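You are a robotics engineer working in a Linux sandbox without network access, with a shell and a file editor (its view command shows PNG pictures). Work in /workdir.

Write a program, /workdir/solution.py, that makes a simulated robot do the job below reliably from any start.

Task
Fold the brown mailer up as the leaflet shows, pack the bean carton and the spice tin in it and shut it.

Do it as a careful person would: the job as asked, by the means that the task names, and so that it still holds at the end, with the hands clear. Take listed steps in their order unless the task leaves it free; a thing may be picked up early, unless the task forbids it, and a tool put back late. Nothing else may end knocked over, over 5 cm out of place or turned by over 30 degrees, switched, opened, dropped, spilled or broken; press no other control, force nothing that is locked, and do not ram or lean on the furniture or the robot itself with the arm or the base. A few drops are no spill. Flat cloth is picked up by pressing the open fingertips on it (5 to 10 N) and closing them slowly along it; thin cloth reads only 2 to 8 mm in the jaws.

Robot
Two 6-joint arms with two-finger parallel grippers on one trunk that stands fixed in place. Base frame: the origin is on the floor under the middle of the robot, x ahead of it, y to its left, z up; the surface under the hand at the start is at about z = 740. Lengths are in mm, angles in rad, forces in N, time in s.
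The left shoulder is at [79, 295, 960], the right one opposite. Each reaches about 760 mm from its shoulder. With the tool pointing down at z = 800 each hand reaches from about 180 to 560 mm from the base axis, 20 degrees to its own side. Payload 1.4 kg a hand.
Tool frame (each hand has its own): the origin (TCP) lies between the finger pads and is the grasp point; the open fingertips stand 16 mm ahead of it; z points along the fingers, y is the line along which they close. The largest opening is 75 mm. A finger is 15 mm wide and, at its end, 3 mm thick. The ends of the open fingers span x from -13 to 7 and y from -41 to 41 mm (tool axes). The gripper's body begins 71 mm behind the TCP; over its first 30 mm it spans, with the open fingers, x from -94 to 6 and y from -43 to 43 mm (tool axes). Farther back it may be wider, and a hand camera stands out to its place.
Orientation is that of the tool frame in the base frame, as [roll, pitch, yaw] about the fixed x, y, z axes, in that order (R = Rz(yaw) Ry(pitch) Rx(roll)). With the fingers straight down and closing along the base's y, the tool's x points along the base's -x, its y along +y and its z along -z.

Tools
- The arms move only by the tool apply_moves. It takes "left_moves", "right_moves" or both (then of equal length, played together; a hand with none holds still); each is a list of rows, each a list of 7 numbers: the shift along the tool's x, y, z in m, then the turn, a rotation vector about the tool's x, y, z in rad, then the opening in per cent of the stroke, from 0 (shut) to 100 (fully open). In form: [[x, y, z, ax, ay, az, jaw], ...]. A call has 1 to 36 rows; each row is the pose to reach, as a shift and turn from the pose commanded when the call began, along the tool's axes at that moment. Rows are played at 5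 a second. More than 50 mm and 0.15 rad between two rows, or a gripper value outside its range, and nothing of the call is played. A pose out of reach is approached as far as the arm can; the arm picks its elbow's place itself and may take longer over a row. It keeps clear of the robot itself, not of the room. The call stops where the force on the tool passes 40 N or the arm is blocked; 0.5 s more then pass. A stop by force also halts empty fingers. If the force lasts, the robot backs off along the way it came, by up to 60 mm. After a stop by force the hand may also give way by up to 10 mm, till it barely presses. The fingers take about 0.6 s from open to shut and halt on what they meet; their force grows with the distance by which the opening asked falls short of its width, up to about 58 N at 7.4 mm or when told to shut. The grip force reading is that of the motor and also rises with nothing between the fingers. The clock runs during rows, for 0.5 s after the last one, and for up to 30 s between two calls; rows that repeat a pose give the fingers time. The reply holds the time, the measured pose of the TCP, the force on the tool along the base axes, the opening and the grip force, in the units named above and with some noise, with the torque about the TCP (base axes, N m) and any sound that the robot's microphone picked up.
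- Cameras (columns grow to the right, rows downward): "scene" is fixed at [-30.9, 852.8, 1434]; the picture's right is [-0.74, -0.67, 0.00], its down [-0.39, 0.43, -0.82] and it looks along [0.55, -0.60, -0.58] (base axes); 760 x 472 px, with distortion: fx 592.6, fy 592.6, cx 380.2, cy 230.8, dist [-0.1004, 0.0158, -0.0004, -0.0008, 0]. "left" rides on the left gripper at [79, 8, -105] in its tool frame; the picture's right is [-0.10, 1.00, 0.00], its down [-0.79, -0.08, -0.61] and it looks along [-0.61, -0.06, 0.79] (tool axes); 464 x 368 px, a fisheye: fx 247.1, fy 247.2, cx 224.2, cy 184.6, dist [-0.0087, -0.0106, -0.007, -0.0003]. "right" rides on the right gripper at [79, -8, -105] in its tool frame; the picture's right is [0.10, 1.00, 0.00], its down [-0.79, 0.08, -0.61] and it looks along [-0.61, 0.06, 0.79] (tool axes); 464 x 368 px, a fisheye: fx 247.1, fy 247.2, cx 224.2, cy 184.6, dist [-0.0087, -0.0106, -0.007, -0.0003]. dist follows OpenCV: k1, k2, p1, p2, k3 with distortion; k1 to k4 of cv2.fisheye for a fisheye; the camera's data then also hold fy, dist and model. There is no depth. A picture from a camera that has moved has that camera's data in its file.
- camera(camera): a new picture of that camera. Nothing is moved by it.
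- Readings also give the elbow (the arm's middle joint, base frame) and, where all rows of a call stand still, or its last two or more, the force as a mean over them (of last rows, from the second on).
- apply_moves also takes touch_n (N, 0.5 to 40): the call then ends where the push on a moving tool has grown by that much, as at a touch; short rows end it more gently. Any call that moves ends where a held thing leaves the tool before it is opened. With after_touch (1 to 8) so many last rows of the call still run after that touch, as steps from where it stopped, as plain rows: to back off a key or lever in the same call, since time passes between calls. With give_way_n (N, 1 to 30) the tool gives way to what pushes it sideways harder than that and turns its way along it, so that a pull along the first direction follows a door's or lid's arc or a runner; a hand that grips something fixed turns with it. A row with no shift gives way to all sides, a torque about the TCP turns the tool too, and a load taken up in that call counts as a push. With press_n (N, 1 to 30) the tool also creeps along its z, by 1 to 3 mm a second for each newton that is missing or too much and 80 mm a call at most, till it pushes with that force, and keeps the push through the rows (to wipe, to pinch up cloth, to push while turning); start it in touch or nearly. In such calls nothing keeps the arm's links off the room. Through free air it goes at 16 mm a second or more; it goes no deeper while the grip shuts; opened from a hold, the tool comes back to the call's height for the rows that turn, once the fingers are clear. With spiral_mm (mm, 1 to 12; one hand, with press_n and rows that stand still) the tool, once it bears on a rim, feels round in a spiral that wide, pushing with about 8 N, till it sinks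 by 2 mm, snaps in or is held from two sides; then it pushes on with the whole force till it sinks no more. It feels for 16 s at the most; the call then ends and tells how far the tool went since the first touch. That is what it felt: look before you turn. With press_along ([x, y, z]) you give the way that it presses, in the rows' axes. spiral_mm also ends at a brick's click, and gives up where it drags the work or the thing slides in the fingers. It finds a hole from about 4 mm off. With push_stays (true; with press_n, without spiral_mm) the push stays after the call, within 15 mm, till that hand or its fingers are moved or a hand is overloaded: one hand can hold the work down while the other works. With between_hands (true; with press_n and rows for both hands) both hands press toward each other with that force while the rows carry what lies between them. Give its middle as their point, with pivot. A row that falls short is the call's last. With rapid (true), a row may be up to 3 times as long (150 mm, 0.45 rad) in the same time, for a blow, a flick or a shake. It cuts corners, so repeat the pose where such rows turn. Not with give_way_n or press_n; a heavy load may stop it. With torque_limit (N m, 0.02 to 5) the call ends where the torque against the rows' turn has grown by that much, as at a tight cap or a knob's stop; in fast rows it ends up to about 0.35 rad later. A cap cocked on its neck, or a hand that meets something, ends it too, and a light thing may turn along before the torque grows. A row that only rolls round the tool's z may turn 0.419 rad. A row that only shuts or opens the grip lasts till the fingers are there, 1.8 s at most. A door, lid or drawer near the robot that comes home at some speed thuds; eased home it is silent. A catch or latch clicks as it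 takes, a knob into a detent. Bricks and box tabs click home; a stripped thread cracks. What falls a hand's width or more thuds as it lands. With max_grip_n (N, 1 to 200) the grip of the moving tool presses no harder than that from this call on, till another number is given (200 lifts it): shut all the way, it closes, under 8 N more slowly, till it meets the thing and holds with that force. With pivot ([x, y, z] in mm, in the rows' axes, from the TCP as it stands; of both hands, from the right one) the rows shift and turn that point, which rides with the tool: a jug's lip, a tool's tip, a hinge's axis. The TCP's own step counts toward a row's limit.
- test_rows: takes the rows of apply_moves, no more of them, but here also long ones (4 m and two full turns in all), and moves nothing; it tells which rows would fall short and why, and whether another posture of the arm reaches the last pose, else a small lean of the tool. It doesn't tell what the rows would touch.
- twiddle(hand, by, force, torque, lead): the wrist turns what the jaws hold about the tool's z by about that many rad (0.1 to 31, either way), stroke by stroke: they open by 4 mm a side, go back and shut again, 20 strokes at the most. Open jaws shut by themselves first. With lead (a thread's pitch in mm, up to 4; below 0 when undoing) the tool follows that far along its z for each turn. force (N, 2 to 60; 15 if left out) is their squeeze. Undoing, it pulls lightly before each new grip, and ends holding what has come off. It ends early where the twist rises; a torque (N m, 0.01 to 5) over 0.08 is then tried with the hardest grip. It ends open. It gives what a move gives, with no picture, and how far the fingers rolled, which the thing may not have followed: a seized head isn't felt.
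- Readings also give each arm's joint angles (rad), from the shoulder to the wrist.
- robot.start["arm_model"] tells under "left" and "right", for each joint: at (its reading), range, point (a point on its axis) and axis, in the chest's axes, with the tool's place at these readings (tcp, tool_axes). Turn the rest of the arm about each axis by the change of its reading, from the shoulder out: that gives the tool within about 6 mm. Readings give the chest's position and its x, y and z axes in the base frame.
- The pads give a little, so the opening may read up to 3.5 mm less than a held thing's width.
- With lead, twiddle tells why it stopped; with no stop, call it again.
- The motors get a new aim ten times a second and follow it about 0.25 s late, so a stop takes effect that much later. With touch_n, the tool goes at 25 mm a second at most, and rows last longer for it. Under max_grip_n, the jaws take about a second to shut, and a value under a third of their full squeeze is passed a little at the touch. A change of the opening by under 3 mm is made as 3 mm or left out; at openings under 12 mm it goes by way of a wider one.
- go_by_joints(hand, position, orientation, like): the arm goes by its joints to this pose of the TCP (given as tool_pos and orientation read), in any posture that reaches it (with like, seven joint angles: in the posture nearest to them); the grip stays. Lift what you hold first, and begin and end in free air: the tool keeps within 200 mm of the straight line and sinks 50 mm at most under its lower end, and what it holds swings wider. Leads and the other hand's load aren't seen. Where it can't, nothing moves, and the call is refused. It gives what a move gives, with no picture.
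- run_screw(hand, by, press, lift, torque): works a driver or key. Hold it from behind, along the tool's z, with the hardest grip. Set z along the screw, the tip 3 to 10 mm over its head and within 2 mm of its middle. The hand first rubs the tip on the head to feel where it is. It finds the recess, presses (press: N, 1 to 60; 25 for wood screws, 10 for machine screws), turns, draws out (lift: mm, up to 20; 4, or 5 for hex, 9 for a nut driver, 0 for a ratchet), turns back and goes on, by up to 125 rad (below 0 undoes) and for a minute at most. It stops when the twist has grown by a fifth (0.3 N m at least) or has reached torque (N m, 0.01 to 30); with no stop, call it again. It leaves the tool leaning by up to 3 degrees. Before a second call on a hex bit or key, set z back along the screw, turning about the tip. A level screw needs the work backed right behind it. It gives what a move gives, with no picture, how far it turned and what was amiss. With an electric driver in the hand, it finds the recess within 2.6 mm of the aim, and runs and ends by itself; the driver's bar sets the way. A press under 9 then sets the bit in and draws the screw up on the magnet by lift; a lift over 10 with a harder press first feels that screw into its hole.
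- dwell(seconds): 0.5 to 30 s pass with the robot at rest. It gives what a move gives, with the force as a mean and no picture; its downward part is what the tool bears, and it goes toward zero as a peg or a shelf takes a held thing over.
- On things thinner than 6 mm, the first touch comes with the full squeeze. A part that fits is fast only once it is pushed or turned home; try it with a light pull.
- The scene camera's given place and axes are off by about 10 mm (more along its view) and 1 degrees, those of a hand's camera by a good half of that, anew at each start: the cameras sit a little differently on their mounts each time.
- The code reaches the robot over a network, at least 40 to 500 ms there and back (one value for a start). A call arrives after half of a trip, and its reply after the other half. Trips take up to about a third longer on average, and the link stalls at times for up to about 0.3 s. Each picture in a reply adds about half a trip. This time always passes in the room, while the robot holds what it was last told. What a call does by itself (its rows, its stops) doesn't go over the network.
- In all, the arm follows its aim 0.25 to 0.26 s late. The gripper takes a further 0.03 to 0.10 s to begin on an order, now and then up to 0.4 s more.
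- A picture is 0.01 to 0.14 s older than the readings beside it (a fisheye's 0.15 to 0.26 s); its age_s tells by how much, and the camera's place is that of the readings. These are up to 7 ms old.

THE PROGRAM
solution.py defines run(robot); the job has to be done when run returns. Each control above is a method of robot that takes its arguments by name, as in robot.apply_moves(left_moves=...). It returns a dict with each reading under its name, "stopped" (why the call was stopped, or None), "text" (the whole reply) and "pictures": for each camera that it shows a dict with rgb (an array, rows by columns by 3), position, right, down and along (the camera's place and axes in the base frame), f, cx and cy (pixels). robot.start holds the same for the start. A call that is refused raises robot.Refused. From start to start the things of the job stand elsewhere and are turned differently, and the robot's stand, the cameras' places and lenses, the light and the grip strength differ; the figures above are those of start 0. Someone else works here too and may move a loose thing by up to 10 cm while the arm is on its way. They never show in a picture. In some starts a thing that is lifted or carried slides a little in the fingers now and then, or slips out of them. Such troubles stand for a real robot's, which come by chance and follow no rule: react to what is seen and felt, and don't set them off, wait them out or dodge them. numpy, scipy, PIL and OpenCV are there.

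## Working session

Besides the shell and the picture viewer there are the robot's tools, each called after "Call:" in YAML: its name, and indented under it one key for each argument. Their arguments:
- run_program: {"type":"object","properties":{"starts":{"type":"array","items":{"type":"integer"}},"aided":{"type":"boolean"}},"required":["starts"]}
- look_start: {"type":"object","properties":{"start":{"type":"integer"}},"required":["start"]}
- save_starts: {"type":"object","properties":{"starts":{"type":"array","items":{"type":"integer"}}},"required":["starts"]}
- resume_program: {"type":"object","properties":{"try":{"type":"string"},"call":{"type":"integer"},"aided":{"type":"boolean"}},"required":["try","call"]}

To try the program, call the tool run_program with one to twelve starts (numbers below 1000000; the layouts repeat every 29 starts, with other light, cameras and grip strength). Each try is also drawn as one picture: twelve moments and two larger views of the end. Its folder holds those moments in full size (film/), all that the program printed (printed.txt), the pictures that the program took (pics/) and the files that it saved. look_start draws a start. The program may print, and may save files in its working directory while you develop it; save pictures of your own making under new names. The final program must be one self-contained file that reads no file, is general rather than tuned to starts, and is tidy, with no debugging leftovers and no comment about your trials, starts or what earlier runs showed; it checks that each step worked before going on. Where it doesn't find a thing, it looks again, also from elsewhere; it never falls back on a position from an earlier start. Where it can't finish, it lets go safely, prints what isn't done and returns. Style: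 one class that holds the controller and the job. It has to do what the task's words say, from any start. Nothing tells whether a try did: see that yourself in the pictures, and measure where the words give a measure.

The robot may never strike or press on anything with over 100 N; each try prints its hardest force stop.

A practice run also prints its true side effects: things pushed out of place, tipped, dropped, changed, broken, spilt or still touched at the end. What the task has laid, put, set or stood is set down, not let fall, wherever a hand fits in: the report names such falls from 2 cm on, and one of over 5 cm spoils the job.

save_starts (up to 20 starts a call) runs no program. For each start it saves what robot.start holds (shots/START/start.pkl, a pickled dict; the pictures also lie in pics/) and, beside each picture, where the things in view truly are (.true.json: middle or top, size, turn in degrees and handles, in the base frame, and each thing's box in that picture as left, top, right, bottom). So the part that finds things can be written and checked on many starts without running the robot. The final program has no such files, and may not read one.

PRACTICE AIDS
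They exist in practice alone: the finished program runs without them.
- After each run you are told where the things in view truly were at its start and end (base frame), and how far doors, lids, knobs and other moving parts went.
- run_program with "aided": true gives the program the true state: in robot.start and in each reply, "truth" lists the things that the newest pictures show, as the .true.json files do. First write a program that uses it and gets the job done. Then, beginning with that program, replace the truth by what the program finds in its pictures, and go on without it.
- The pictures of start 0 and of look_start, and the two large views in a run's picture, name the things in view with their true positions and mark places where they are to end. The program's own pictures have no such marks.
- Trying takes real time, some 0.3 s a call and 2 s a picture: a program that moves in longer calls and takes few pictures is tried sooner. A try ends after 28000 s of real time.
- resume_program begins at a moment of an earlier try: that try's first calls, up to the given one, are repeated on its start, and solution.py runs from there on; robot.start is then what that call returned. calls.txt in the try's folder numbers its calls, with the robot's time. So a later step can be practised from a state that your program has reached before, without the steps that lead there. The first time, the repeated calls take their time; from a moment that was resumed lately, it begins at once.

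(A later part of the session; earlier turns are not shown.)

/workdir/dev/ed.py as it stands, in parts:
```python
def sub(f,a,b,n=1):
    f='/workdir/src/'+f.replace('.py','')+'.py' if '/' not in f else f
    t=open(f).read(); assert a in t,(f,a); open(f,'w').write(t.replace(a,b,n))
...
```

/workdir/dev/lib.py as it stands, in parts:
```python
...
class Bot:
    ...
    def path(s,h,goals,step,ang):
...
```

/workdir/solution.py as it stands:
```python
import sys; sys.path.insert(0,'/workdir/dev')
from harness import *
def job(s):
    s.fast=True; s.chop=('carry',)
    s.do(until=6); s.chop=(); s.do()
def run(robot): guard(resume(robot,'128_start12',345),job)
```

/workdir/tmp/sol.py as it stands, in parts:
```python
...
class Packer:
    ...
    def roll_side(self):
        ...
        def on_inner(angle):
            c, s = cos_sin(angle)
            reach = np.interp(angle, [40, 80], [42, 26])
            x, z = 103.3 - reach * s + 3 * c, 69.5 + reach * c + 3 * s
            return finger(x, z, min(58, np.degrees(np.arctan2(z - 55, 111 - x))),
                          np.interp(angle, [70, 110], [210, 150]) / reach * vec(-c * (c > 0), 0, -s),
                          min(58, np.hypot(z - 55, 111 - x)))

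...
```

```bash
cd /workdir; cat dev/harness.py dev/data.py dev/ed.py dev/mont.py mk.sh tr.sh; cat tmp/fresh.py; cat tmp/job.py; cat dev/smoke.py; cat dev/env.py
```

```text
import sys,os,glob,pickle,inspect,copy
sys.path.insert(0,'/workdir/dev')
SRC=''.join(open(f).read()+('' if f.endswith(('30_motion.py',)) or int(os.path.basename(f)[:2])>=30 else '\n\n') for f in sorted(glob.glob('/workdir/src/[0-9]*.py')))
open('sol.py','w').write(SRC)
exec(compile(SRC,'sol.py','exec')); del run
np.set_printoptions(precision=1,suppress=True,linewidth=160)
import lib,cal,box as BX
np.set_printoptions(precision=0,suppress=True,linewidth=160)
NAMES={'front wall':'front','back wall':'back','lid':'lid','tuck flap':'tuck'}
for s_,S_ in (('right',1),('left',-1)):
    for a_,c_ in (('front ear',)*2,('back ear',)*2,('lid wing','wing'),('outer wall','outer'),('wall top','ridge'),('inner wall','inner')): NAMES[s_+' '+a_]=(c_,S_)
SHORT={k:(k if isinstance(k,str) else {'front ear':'fear','back ear':'bear','ridge':'top'}.get(k[0],k[0])+'RL'[k[1]<0]) for k in HINGES}
def tfolds(truth): return {NAMES[n]:t['now'] for n,t in truth.items() if n in NAMES}
def tbox(truth): t=truth['brown mailer']; return flat_pose(*t['centre'][:2],t['yaw'])
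class Dev(Packer):
    aided=True; verbose=False; clear=True
    def __init__(s,robot):
        Packer.__init__(s,robot); s.n=0; s.truth={}; s.boot(); s.note(robot.start)
    def boot(s): s.states={}; s.shots=[]; s.trace=open('trace.txt','w'); s.warned=set()
    def note(s,r):
        for t in r.get('truth',[]) or []: s.truth[t['name'].replace('brown mailer ','')]=t
    def snap(s):
        d={k:v for k,v in s.__dict__.items() if k not in('robot','states','shots','trace','warned','table','room','rec')}; d['reply']={k:v for k,v in s.reply.items() if k!='pictures'}
        s.states[s.n]=pickle.dumps(d)
    def save(s): s.snap(); s.states['maps']=(s.table,s.room); pickle.dump(s.states,open('states.pkl','wb')); pickle.dump(s.shots,open('shots.pkl','wb')); s.trace.flush()
    def out(s,*a,show=False):
        print(*a,file=s.trace)
        if show or s.verbose: print(*a)
    def call(s,control,**kw):
        s.n+=1; r=Packer.call(s,control,**kw); s.note(r)
        extra=[l[:130] for l in r['text'].split('\n') if l and not l.startswith(('t:','left_','right_','chest','left joints','right joints','stops so far','hardest press','left picture','right picture','picture'))]
        if extra and control!='camera': s.out('  [%d]'%s.n,extra)
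        return r
    def where(s):
        for f in inspect.stack(0)[2:]:
            if f.function not in('play','work','help','jump','land','bear_down','let_up'): return '%s:%d'%(f.function,f.lineno)
    def status(s,tag='',hands=None,show=False):
        o='[%d] %s'%(s.n,tag)
        for h in ([s.worker] if hands is None else hands): o+=' %s(%.0f %.0f %.1f) F(%.0f %.0f %.0f)'%(h[0],*s.tip(h),*(s.box[:3,:3].T@s.read_force(h)*s.mirror))+(' g%.1f/%.0f'%(s.read_gap(h),s.reply[h+'_grip_force']) if s.read_gap(h)>1 else '')
        if 'brown mailer' in s.truth:
            m=s.truth['brown mailer']; b=' | %d %d %d %d%s '%(*m['centre'],m['yaw'],' tilt %s'%m['tilt'] if m['tilt'] else ''); o+=b if show or b!=getattr(s,'lastb',0) else ' | '; s.lastb=b
            f=tfolds(s.truth); old=getattr(s,'shown',{}); o+=' '.join('%s=%.0f'%(SHORT[k],a) for k,a in f.items() if abs(a-old.get(k,0))>(1.5 if not show else -1) and (not show or abs(a)>1))
            s.shown={k:a if abs(a-old.get(k,0))>1.5 else old.get(k,0) for k,a in f.items()}
        s.out(o,show=show)
    def check(s):
        if not(s.clear and 'brown mailer' in s.truth): return
        ang={SHORT[k]:a for k,a in tfolds(s.truth).items()}; M=tbox(s.truth)
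        for h in HANDS:
            for m in BX.check(h,inv(M)@s.tool_pose(h),s.read_gap(h)/.75,ang,M,lim=5,q0=s.read_joints(h)).split(' | '):
                if m and not m.startswith(('tip','fing')) and (h,m) not in s.warned: s.warned.add((h,m)); s.out('     !',h,m)
        g=BX.gap(s.tool_pose('left'),s.tool_pose('right'))
        if -500<g<8: s.out('     ! GAP',g)
    def command(s,arm,way):
        r=Packer.command(s,arm,way); s.rec.append((HANDS[arm is s.arms['right']],arm.q.copy(),way.gap,arm.shift)); return r
    def pathcheck(s,f0,qs,M):
        import coll
        f1=tfolds(s.truth) if s.aided else s.folds; worst={}
        ang={SHORT[k]:a for k,a in f0.items()}; moving={SHORT[k] for k in f0 if abs(f0[k]-f1.get(k,0))>6}
        for n,(p,*_) in BX.PAN.items():
            if p in moving: moving.add(n)
        for i,(h,q,gap,sh) in enumerate(s.rec):
            qs[h]=q; G=inv(M)@pose(origin=sh)@forward(s.arms[h],q)
            g=coll.gapq(qs['left'],qs['right'])
            if g<12 and g<worst.get('GAP',(99,))[0]: worst['GAP']=(g,apply(G,TIP))
            for m in BX.check(h,G,gap/.75,ang,M,lim=4,q0=q).split(' | '):
                if not m or m.startswith(('tip','fing','UNR')) or m.split()[0].split('-')[-1] in moving: continue
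                k,v=m.rsplit(' ',1); k=h[0]+' '+k
                if float(v)<worst.get(k,(999,))[0]: worst[k]=(float(v),apply(G,TIP))
        worst={k:v for k,v in worst.items() if (k,round(v[0])) not in getattr(s,'said',())}; s.said=getattr(s,'said',set())|{(k,round(v[0])) for k,v in worst.items()}
        if worst: s.out('     !',' '.join('%s %.0f@%s'%(k,v,str(p.round()).replace('. ',' ').replace('  ',' ')) for k,(v,p) in worst.items()))
    def play(s,ways,**kw):
        s.snap(); s.rec=[]; f0=dict(tfolds(s.truth) if s.aided else s.folds); qs={h:s.arms[h].q for h in HANDS}
        M=tbox(s.truth) if s.aided else s.box
        try: Packer.play(s,ways,**kw)
        finally:
            if inspect.stack(0)[1].function!='land':
                s.status(s.where(),list(ways))
                if s.clear: s.pathcheck(f0,qs,M)
            s.rec=[]
    def jump(s,*a): s.snap(); s.rec=[]; Packer.jump(s,*a)
    def land(s,h,w): Packer.land(s,h,w); s.out('   land',h,'%.1f'%s.arms[h].shift[2],s.read_force(h))
    def picture(s,c):
        s.snap(); s.n+=1; r=s.robot.camera(camera=c); s.note(r); p=r['pictures'][c]
        s.shots.append(dict(n=s.n,cam=c,pic=p,truth=copy.deepcopy(s.truth),state=s.states[s.n-1])); return p
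    pic=picture
    def tpark(s,name,h,to):
        t=s.truth[name]; c=vec(*t['centre'][:2],743); rad=np.degrees(np.arctan2(c[1]-(300 if h=='left' else -300),c[0]-60))
        R=aim((t['yaw']-rad+90)%180-90+rad,15); W=lambda p,z,g=None: Way(R,vec(p[0],p[1],z),np.zeros(3),g)
        s.jump(h,W(c,800)); s.play({h:[W(c,790,75),W(c,745)]},hold=2); s.play({h:[W(c,745,0)]},hold=3,max_grip_n=12)
        s.play({h:[W(c,790),W(to,790),W(to,750)]},hold=1); s.play({h:[W(to,744)]},step=4,hold=1); s.play({h:[W(to,744,75)]},hold=2,max_grip_n=200); s.play({h:[W(to,830)]})
    def away(s,h): s.jump(h,Way(aim(20 if h=='right' else -20,0),vec(320,300 if h=='left' else -300,880),np.zeros(3),None))
    def peek(s):
        s.box=s.toff@tbox(s.truth); s.folds.update(tfolds(s.truth))
    def calibrate(s,views):
        r=Packer.calibrate(s,views)
        if s.aided: s.toff=s.box@inv(tbox(s.truth))
        return r
    def track(s,views,hinges):
        s.shots[-1]['track']=(len(views),hinges)
        s.peek(); s.status('track',[])
    fast=False; chop=()
    def inspect(s,*hinges):
        if not s.fast: return Packer.inspect(s,*hinges)
        for h in (s.worker,s.helper): s.stand_by(h)
        s.pic('scene'); s.peek(); s.status('track',[])
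    def work(s,*ways,**kw):
        if sys._getframe(1).f_code.co_name in s.chop and len(ways)>3:
            for i in range(0,len(ways),2): Packer.work(s,*ways[i:i+2],**kw); s.pic('scene')
        else: Packer.work(s,*ways,**kw)
    def attempt(s,act,*a):
        def wrapped(*a):
            try: act(*a)
            except Snag as e:
                import traceback; s.out('SNAG',str(e)[:90],*['%s:%d'%(x.name,x.lineno) for x in traceback.extract_tb(e.__traceback__)[1:] if x.name not in('play','work','help','send','jump')]); raise
        return Packer.attempt(s,wrapped,*a)
    def do(s,until=99,most=99,tries=3):
        """run steps till the first one not done has this index"""
        s.marks=[]
        for _ in range(most):
            todo=[(i,x) for i,x in enumerate(s.steps()) if not x.done]
            if not todo or todo[0][0]>=until: break
            i,st=todo[0]
            if s.tries[st.name]>=(5 if i in(0,12) else tries): raise Snag('again and again: '+st.name)
            s.snap(); s.out('== %d %s [%d]'%(i,st.name,s.n)); s.stage=i; s.marks.append('%d:%d'%(i,s.n))
            if not s.advance(st): raise Snag('no inspection')
def resume(robot,run,n):
    st=pickle.load(open(glob.glob('/workdir/runs/%s*/states.pkl'%run)[0],'rb')); s=Dev.__new__(Dev); s.__dict__.update(pickle.loads(st[n])); s.robot=robot; s.boot(); s.table,s.room=st['maps']; s.rec=[]; s.tabs=Counter(s.__dict__.get('tabs',{})); s.__dict__.setdefault('packed',set()); s.__dict__.setdefault('tries',Counter()); return s
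def guard(s,f):
    try: f(s)
    except Snag as e: s.out('SNAG',e,show=True); import traceback; print([(x.name,x.lineno) for x in traceback.extract_tb(e.__traceback__)][3:])
    except Exception as e:
        import traceback; print('CRASH',repr(e)[:200],[(x.name,x.lineno) for x in traceback.extract_tb(e.__traceback__)][2:])
    finally: s.status('end',[],show=True); print(*getattr(s,'marks',[])); s.save()

class Dry(Dev):
    """No robot: moves are only checked."""
    aided=False; robot=SimpleNamespace(Refused=KeyboardInterrupt)
    def attempt(s,act,*a): act(*a); return True
    def call(s,c,**k): s.n+=1; return dict(stopped=None,text='')
    def snap(s): pass
    def status(s,tag='',*a,**k): s.tag=tag
    def out(s,*a,**k): print(s.tag,*a)
    def tool_pose(s,h): a=s.arms[h]; return pose(origin=a.shift)@forward(a,a.q)
    def read_force(s,h): return np.zeros(3)
    def settle(s,h): pass
    def land(s,h,w): s.play({h:[w]})
    def bear_down(s,h,w,p): s.play({h:[w]}); return p
def dry(run,n,box=None,**folds):
    st=pickle.load(open(glob.glob('/workdir/runs/%s*/states.pkl'%run)[0],'rb')); s=Dry.__new__(Dry); s.__dict__.update(pickle.loads(st[n])); s.tag=''
    s.folds.update(tfolds(s.truth)); s.box=tbox(s.truth) if box is None else flat_pose(*box)
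    for k in HINGES:
        if SHORT[k] in folds: s.folds[k]=folds[SHORT[k]]
    return s
def clearance(s,h,way,skip=('base',),parts_skip=('tip',),**ang):
    """min distance hand-panels, (value,what); None if out of reach"""
    import coll
    q=inverse(s.arms[h],way)
    if q is None: return (-99,'unreach'),None
    a={SHORT[k]:v for k,v in s.folds.items()}; a.update(ang); G=inv(s.box)@forward(s.arms[h],q); C=coll.centres(h,q)
    parts={k:(apply(G,P),r) for k,(P,r) in BX.handpts((way.gap or 0)/.75).items() if k not in parts_skip}; parts['wrist']=(apply(inv(s.box),C[6:13]),coll.SP[6:13,4]-3)
    o=[((BX.pdist(apply(inv(F),P),BX.PAN[n][3])-r).min(),k+'-'+n) for n,F in BX.panels(a).items() if n not in skip for k,(P,r) in parts.items()]
    o+=[((C[7:,0]-coll.SP[7:,4]).min()-165,'trunk'),(np.degrees(np.abs(s.arms[h].limits.T-q).min())-5,'limit')]
    o+=[((parts[k][0][:,2]-parts[k][1]).min(),k+'-table') for k in ('body','cam','wrist')]
    v=min(o); return (round(v[0]),v[1]),q
import glob,pickle
def shots(run):
    d=glob.glob('/workdir/runs/%s'%run)[0]; S=pickle.load(open(d+'/shots.pkl','rb'))
    for x in S: x['state']=pickle.loads(x['state'])
    return S
def offline(S,i=0):
    """a Dry controller with the state of shot i, and the views of all shots"""
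    import harness as H, numpy as np
    s=H.Dry.__new__(H.Dry); s.__dict__.update(S[i]['state']); s.tag=''
    for a in s.arms.values():
        if not hasattr(a,'grey'): a.grey=np.zeros(3)
        if not hasattr(a,'lens'): p=S[0]['pic']; a.offset=np.zeros(3); a.lens=np.r_[p['f'],p['cx'],p['cy'],p['dist']]
    return s
def view_of(s,x):
    import harness as H, numpy as np
    r=x['state']['reply']; h=x['cam']
    return s.develop(H.SimpleNamespace(hand=h,rgb=x['pic']['rgb'],q=np.array(r[h+'_joint angles'])[H.JOINTS],gap=r[h+'_finger_gap']))
def sub(f,a,b,n=1):
    f='/workdir/src/'+f.replace('.py','')+'.py' if '/' not in f else f
    t=open(f).read(); assert a in t,(f,a); open(f,'w').write(t.replace(a,b,n))
def between(f,a,b,new):
    f='/workdir/src/'+f.replace('.py','')+'.py' if '/' not in f else f
    t=open(f).read(); i=t.index(a); j=t.index(b,i) if b else len(t); open(f,'w').write(t[:i]+new+t[j:])
import sys,cv2,glob,numpy as np
# mont.py run pattern scale cols [from] [to]
run,pat,sc,cols=sys.argv[1],sys.argv[2],float(sys.argv[3]),int(sys.argv[4])
d=glob.glob('/workdir/runs/%s*'%run)[0]
fs=sorted(f for p in pat.split(',') for f in glob.glob(d+'/'+p))
a=int(sys.argv[5]) if len(sys.argv)>5 else 0; z=int(sys.argv[6]) if len(sys.argv)>6 else None
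fs=fs[a:z]; ims=[]
for f in fs:
    i=cv2.imread(f); i=cv2.resize(i,None,fx=sc,fy=sc,interpolation=cv2.INTER_CUBIC if sc>1 else cv2.INTER_AREA)
    if ('left' in f or 'right' in f) and '/pics/' in f: i=i[::-1,::-1].copy()
    cv2.putText(i,f.split('/')[-1][:-4],(5,18),0,.6,(0,0,255),2); ims.append(i)
H=max(i.shape[0] for i in ims);W=max(i.shape[1] for i in ims)
ims=[cv2.copyMakeBorder(i,0,H-i.shape[0],0,W-i.shape[1],0) for i in ims]
while len(ims)%cols: ims.append(ims[0]*0)
cv2.imwrite('/workdir/tmp/m.png',np.vstack([np.hstack(ims[i:i+cols]) for i in range(0,len(ims),cols)]))
#!/bin/bash
# usage: mk.sh RUN CALL  -> solution.py from tmp/job.py
cd /workdir
(echo "import sys; sys.path.insert(0,'/workdir/dev')"; echo "from harness import *"; cat tmp/job.py; echo "def run(robot): guard(resume(robot,'$1',$2),job)") > solution.py
#!/bin/bash
# tr.sh RUN FROM TO : trace between call numbers
awk -v a=$2 -v b=$3 '{ if (match($0,/\[[0-9]+\]/)) n=substr($0,RSTART+1,RLENGTH-2)+0; if (n>=a && n<=b) print }' /workdir/runs/$1*/trace.txt | grep -v -e 'inspect:' -e 'stand_by:' | cut -c1-${4:-160}
import sys; sys.path.insert(0,'/workdir/dev')
from harness import *
def job(s):
    s.survey(); s.do()
def run(robot): guard(Dev(robot), job)
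def job(s):
    s.fast=True; s.chop=('carry',)
    s.do(until=6); s.chop=(); s.do()
"""dry run of the whole job: smoke.py MAP [from to] ; checks reach, limits and clearances"""
import sys,time; sys.path.insert(0,'/workdir/dev')
from harness import *
from data import *
class Smoke(Dry):
    quiet=False
    def view(s,h): s.n+=2
    def locate(s,item,views): return s.places[item]
    def holds(s,item): return True
    def track(s,views,hinges): pass
    def crease_wall(s,e,t=153): Dry.crease_wall(s,e,t); s.folds[WALLS[e]]=85
    def press_tabs(s,side): s.tabs[side]+=2; s.z=0; Dry.press_tabs(s,side); del s.z
    def read_force(s,h): s.__dict__.update({'z':s.z+5} if hasattr(s,'z') else {}); return vec(0,0,getattr(s,'z',0))
    def start_lid(s): Dry.start_lid(s); s.folds['lid']=7
    def out(s,*a,**k):
        if not a[0].startswith('=='): print(s.tag,*a)
    def read_gap(s,h): return max(s.arms[h].way.gap,4*(s.stage>14))
    def read_joints(s,h): return s.arms[h].q-s.arms[h].bias
    def status(s,tag='',*a,**k): s.tag=tag
    def jump(s,h,w,*a):
        s.tag=s.where(); 
        if not s.reaches(h,w,.1): s.out('jump: tight',h,w.tip.round())
        t=time.time(); Dry.jump(s,h,w,*a); s.jt=getattr(s,'jt',0)+time.time()-t
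    def command(s,arm,way):
        r=Dry.command(s,arm,way)
        m=np.abs(arm.limits.T-arm.q).min(0); tr=((WRIST[:,:3]-TIP)@way.axes[0]+way.tip[0]-WRIST[:,3]).min()
        k=s.where2()
        if m.min()<.1: s.tight[k,'J%d'%(m.argmin()+1)]=min(s.tight.get((k,'J%d'%(m.argmin()+1)),99),round(np.degrees(m.min())))
        if tr<174: s.tight[k,'trunk']=min(s.tight.get((k,'trunk'),999),round(tr))
        return r
    def where2(s):
        f=sys._getframe(2)
        while f.f_code.co_name in('play','work','help','jump','land','bear_down','let_up','command'): f=f.f_back
        return '%s:%d'%(f.f_code.co_name,f.f_lineno)
def make(st):
    S=shots('105_start%d'%st); s=offline(S); s.__class__=Smoke; m=pickle.load(open('/workdir/tmp/map%d.pkl'%st,'rb')); s.__dict__.update(m); s.places=dict(zip(ITEMS,m['places']))
    s.tabs=dict.fromkeys(SIDES,0); s.packed=set(); s.tries=Counter(); s.rec=[]; s.tight={}; s.clear=False; s.shots=[{}]
    for a in s.arms.values(): a.way=a.way._replace(gap=75)
    return s
if __name__=='__main__':
  for st in sys.argv[1:]:
    if st=='c': continue
    s=make(int(st)); s.clear='c' in sys.argv
    s.choose_places()
    try: s.do()
    except Snag as e:
        import traceback; print(st,s.stage,'SNAG',e,[(x.name,x.lineno) for x in traceback.extract_tb(e.__traceback__)][2:-3])
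    print(st,'calls',s.n,'jump time %.0f'%s.jt,' '.join('%s %s %d;'%(*k,v) for k,v in s.tight.items()))
"""env.py 'stages' 'poses (x,y,yaw,lid)' [c]: reach envelope"""
import sys; sys.path.insert(0,'/workdir/dev')
from smoke import *
import traceback
def state(s,i,lid):
    f=s.folds; f['lid']=lid
    if i>2: f.update(back=32,front=20)
    if i>3: f['back']=83
    if i>4: f['front']=85
    if i>7: f.update({(e,k):84 for e in('front ear','back ear') for k in(1,-1)})
    if i>11: f.update({(e,k):90 for e in('outer','ridge','inner','front ear','back ear') for k in(1,-1)},front=89,back=89)
    if i>16: f.update({'tuck':78,('wing',1):90,('wing',-1):90})
def trial(base,i,x,y,yaw,lid=0,clear=False):
    s=copy.copy(base); s.arms=copy.deepcopy(base.arms); s.folds=dict(base.folds); s.tight={}; s.places=dict(base.places); s.said=set()
    s.box=flat_pose(x,y,yaw); s.side=1 if yaw<-90 else -1; s.bench=BENCH; s.station=s.box; state(s,i,lid); s.clear=clear
    if not clear: s.out=lambda *a,**k:0
    s.inspect(); s.tight={}
    try: s.steps()[i][2](); o=''
    except Snag as e: o='SNAG '+' '.join('%s:%d'%(t.name,t.lineno) for t in traceback.extract_tb(e.__traceback__)[1:] if t.name not in('play','work','help','command','jump'))
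    return o+' '+' '.join('%s %s %d;'%(*k,v) for k,v in s.tight.items())
def nominal():
    b=make(15)
    for a in b.arms.values(): a.shift=a.offset=np.zeros(3)
    return b
if __name__=='__main__':
    b=nominal()
    for i in eval(sys.argv[1]):
        for p in eval(sys.argv[2]): print(i,p,trial(b,i,*p,clear=len(sys.argv)>3))
```

```bash
cd /workdir; ls runs/128_start12 | head -30; grep -n -A8 'def on_inner' runs/128_start12/sol.py runs/122_start13/sol.py
```

```text
calls.txt
film
film.png
pics
printed.txt
shots.pkl
sol.py
solution.py
states.pkl
trace.txt
runs/128_start12/sol.py:1270:        def on_inner(angle):
runs/128_start12/sol.py-1271-            c, s = cos_sin(angle)
runs/128_start12/sol.py-1272-            x, z = 103.3 - 42 * s + 3 * c, 69.5 + 42 * c + 3 * s
runs/128_start12/sol.py-1273-            return finger(x, z, min(58, np.degrees(np.arctan2(z - 55, 111 - x))),
runs/128_start12/sol.py-1274-                          np.interp(angle, [70, 110], [5, 3]) * vec(-c * (c > 0), 0, -s),
runs/128_start12/sol.py-1275-                          min(58, np.hypot(z - 55, 111 - x)))
runs/128_start12/sol.py-1276-
runs/128_start12/sol.py-1277-        self.jump(self.worker, finger(262, 30, 45))
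runs/128_start12/sol.py-1278-        self.work(finger(262, 6, 58), finger(222, 4, 58))
--
runs/122_start13/sol.py:1231:        def on_inner(angle):
runs/122_start13/sol.py-1232-            c, s = cos_sin(angle)
runs/122_start13/sol.py-1233-            x, z = 103.3 - 42 * s + 3 * c, 69.5 + 42 * c + 3 * s
runs/122_start13/sol.py-1234-            return finger(x, z, min(58, np.degrees(np.arctan2(z - 55, 111 - x))),
runs/122_start13/sol.py-1235-                          np.interp(angle, [70, 110], [5, 3]) * vec(-c * (c > 0), 0, -s),
runs/122_start13/sol.py-1236-                          min(58, np.hypot(z - 55, 111 - x)))
runs/122_start13/sol.py-1237-
runs/122_start13/sol.py-1238-        self.jump(self.worker, finger(262, 30, 45))
runs/122_start13/sol.py-1239-        self.work(finger(262, 6, 58), finger(222, 4, 58))
```

```bash
cd /workdir; grep -n -A22 '^== 9' runs/128_start7/trace.txt | grep -v -e 'J4 lim' -e '| $' -e '   land' | cut -c1-170 | head -40;  grep -n -A22 '^== 11' runs/128_start7/trace.txt | grep -v -e 'J4 lim' -e '| $' -e '   land' | cut -c1-170 | head -40; grep -n -A22 '^== 9' runs/128_start12/trace.txt | grep -v -e 'J4 lim' -e '| $' -e '   land' | cut -c1-170 | head -40
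```

```text
350:== 9 roll the left wall in [514]
357-[525] roll_side:1279 l(120 -11 87.0) F(1 -0 2) g57.7/0 | outerL=76 topL=27 innerL=7 fearL=87
358-[526] roll_side:1280 l(87 -12 70.5) F(-0 2 -0) g55.0/0 | outerL=89 topL=61 innerL=12 fearL=90
359-[527] roll_side:1281 l(85 -10 56.2) F(1 -2 3) g49.0/0 | bearL=98 outerL=91 innerL=52 fearL=97
360-[528] roll_side:1282 l(89 -7 23.6) F(-2 -1 4) g35.5/1 | 437 -2 741 -91 bearL=89 outerL=89 topL=52 innerL=100 fearL=89
361-[529] roll_side:1283 l(95 -5 24.9) F(-0 -1 0) g20.4/16 | 437 -2 742 -91 innerL=114
362-[530] roll_side:1285 l(98 -5 25.0) F(-2 1 0) g13.3/14 | 437 -2 741 -91 back=81 topL=55 innerL=118
363-[531] roll_side:1286 l(98 -5 25.6) F(-1 1 -2) g13.5/4 | topL=52 innerL=121
364-[532] roll_side:1287 l(99 18 17.6) F(-1 -4 5) g13.3/2 | 440 -2 741 -93 topL=55
365-  [533] ['stopped in row 3 (left hand): the held thing left the tool; the commanded pose is now the measured one']
366-[534] roll_side:1288 l(99 27 22.4) F(1 -3 1) g10.1/2 | topL=58
367-[535] roll_side:1290 l(100 27 18.8) F(2 -4 9) g10.1/2 | innerL=119
368-     ! l body-topL 3@[-100  20  18.] l body-innerL 3@[-100  20  18.]
369-  [536] ['stopped in row 2 (left hand): the held thing left the tool; the commanded pose is now the measured one']
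370-[537] roll_side:1290 l(100 29 18.4) F(3 -14 25) g10.1/2 | 440 -3 741 -93 back=83 topL=65 innerL=115
371-     ! l body-topL -1@[-100  20  13.] l body-innerL -1@[-100  20  13.] l body-outerL 2@[-100  20  13.] l body-fearL 3@[-100  20  13.]
372-[538] roll_side:1290 l(100 30 17.1) F(3 -16 30) g10.1/2 | 441 -3 741 -93 topL=70 innerL=109
442:== 11 roll the right wall in [628]
445-[633] pin:889 l(-46 -16 -2.3) F(-2 -3 25) | 449 -6 741 -95 
449-[637] roll_side:1279 r(123 -13 83.6) F(1 -1 2) g58.2/0 | outerR=76 fearR=88 topR=24 innerR=6
450-[638] roll_side:1280 r(89 -13 66.4) F(-0 0 0) g55.4/0 | bearR=89 outerR=87 topR=66 innerR=12
451-[639] roll_side:1281 r(87 -12 52.7) F(1 -2 3) g49.7/1 | outerR=90 fearR=90 topR=100 innerR=14
452-[640] roll_side:1282 r(94 -13 18.5) F(-2 0 2) g36.1/1 | innerR=59
453-[641] roll_side:1283 r(93 -12 21.7) F(0 -0 -0) g19.2/17 | topR=78 innerR=90
454-[642] roll_side:1285 r(100 -11 21.7) F(-3 1 1) g8.8/23 | topR=73 innerR=107
455-[643] roll_side:1286 r(102 -10 21.1) F(-1 1 -0) g15.0/1 | topR=79 innerR=100
456-  [644] ['heard: click, click']
457-[644] roll_side:1287 r(102 17 15.8) F(-1 -0 0) g15.0/0 | back=89 front=89 topR=83 innerR=97
458-[645] roll_side:1288 r(101 23 18.4) F(0 -2 1) g10.0/1 | 449 -7 741 -95 
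460-[647] roll_side:1290 r(101 25 13.9) F(1 -10 21) g10.0/0 | 450 -7 741 -94 topR=91 innerR=90
461-     ! r body-outerR 3@[100 25 13.]
325:== 9 roll the left wall in [471]
328-[477] pin:889 r(-45 -12 1.0) F(-2 -3 24) | 434 -1 741 -89 
331-[480] roll_side:1278 l(217 -8 0.4) F(1 0 1) | innerL=3 topL=18
332-[481] roll_side:1279 l(117 -11 85.1) F(1 -2 1) g58.1/0 | 434 0 741 -89 innerL=10 topL=34 fearL=86 outerL=72
333-[482] roll_side:1280 l(84 -10 68.2) F(0 1 1) g55.5/1 | innerL=15 topL=61 fearL=89 outerL=88
334-     ! r body-fearR 2@[ 45 -14  2.]
335-[483] roll_side:1281 l(80 -8 54.0) F(2 -2 4) g47.9/0 | innerL=60 topL=54 fearL=105 outerL=92 bearL=100
336-[484] roll_side:1282 l(86 -6 26.0) F(1 -5 19) g36.9/8 | innerL=104 topL=44 fearL=92 outerL=91 bearL=93
337-[485] roll_side:1283 l(89 -3 25.6) F(1 -3 4) g27.0/21 | innerL=114 fearL=90 back=79 bearL=89
338-[486] roll_side:1285 l(93 -3 25.3) F(-2 -1 5) g21.3/24 | 434 -1 741 -89 innerL=116 topL=48
339-[487] roll_side:1286 l(95 -3 24.7) F(-1 0 5) g17.5/19 | topL=52 back=80
340-  [488] ['stopped in row 5 (left hand): the held thing left the tool; the commanded pose is now the measured one']
341-[488] roll_side:1287 l(94 20 19.4) F(1 -2 6) g15.6/3 | 441 -2 741 -93 innerL=120
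342-  [489] ['stopped in row 4 (left hand): the held thing left the tool; the commanded pose is now the measured one']
343-[490] roll_side:1288 l(97 21 19.3) F(0 -4 3) g9.1/5 | topL=59 back=82
344-[491] roll_side:1290 l(98 23 18.3) F(1 -11 19) g9.5/5 | 442 -3 741 -93 innerL=118 topL=62
345-     ! l body-topL 3@[-102  11  18.] l body-innerL 3@[-102  11  18.]
346-[492] roll_side:1290 l(96 27 17.7) F(5 -14 27) g9.9/7 | 443 -4 741 -94 innerL=112 topL=68
347-     ! l body-outerL 2@[-103  10  13.] l body-fearL 4@[-103  10  13.]
```

```bash
cd /workdir; python - <<'E'
import sys; sys.path.insert(0,'dev')
from ed import *
sub('50_job',"""            reach = np.interp(angle, [40, 80], [42, 26])
            x, z = 103.3 - reach * s + 3 * c, 69.5 + reach * c + 3 * s
""","""            x, z = 103.3 - 42 * s + 3 * c, 69.5 + 42 * c + 3 * s
""")
sub('50_job',"np.interp(angle, [70, 110], [210, 150]) / reach * vec","np.interp(angle, [70, 110], [5, 3]) * vec")
E
sed -n 1278,1290p runs/128_start12/sol.py; grep -n -A12 'self.jump(self.worker, finger(262' src/50_job.py; cp tmp/fresh.py solution.py
```

```text
        self.work(finger(262, 6, 58), finger(222, 4, 58))
        self.work(*[on_outer(a) for a in range(10, 91, 10)], step=15)
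        self.work(*[on_inner(a) for a in range(10, 71, 15)], step=12)
        self.work(*[on_inner(a) for a in range(80, 111, 10)], step=12)
        self.work(finger(68, 40, 0, -3 * UP, 43), finger(76, 24, 0, -3 * UP, 36), step=8, hold=1)
        self.work(finger(76, 24, 0, gap=36)._replace(gap=0), hold=4, max_grip_n=25)
        axes, clicks = along(0, 46), self.clicks
        self.work(self.way(along(0, 25), (100, -8, 24)), hold=2)
        self.work(self.way(along(0, 25), (100, -8, 24), gap=15), hold=2, max_grip_n=200)
        self.work(self.way(axes, (100, 28, 24)), step=8)
        self.work(self.way(axes, (100, 28, 24), gap=10), hold=5)
        for z in (18, 13, 9, 5, 2, -1, -4):
            self.work(self.way(axes, (100, 28, z)), step=2, hold=1)
157:        self.jump(self.worker, finger(262, 30, 45))
158-        self.work(finger(262, 6, 58), finger(222, 4, 58))
159-        self.work(*[on_outer(a) for a in range(10, 91, 10)], step=15)
160-        self.work(*[on_inner(a) for a in range(10, 71, 15)], step=12)
161-        self.work(*[on_inner(a) for a in range(80, 111, 10)], step=12)
162-        self.work(finger(68, 40, 0, -3 * UP, 43), finger(76, 24, 0, -3 * UP, 36), step=8, hold=1)
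163-        self.work(finger(76, 24, 0, gap=36)._replace(gap=0), hold=4, max_grip_n=25)
164-        self.work(self.way(along(0, 25), (100, -8, 24)), hold=2)
165-        self.work(self.way(along(0, 25), (100, -8, 24), gap=17), hold=2, max_grip_n=200)
166-
167-    def press_tabs(self, side):
168-        """From astride a rolled wall, press on its top with the palm till both tabs have clicked."""
169-        axes, y, z = along(0, 46), 28, 21
```

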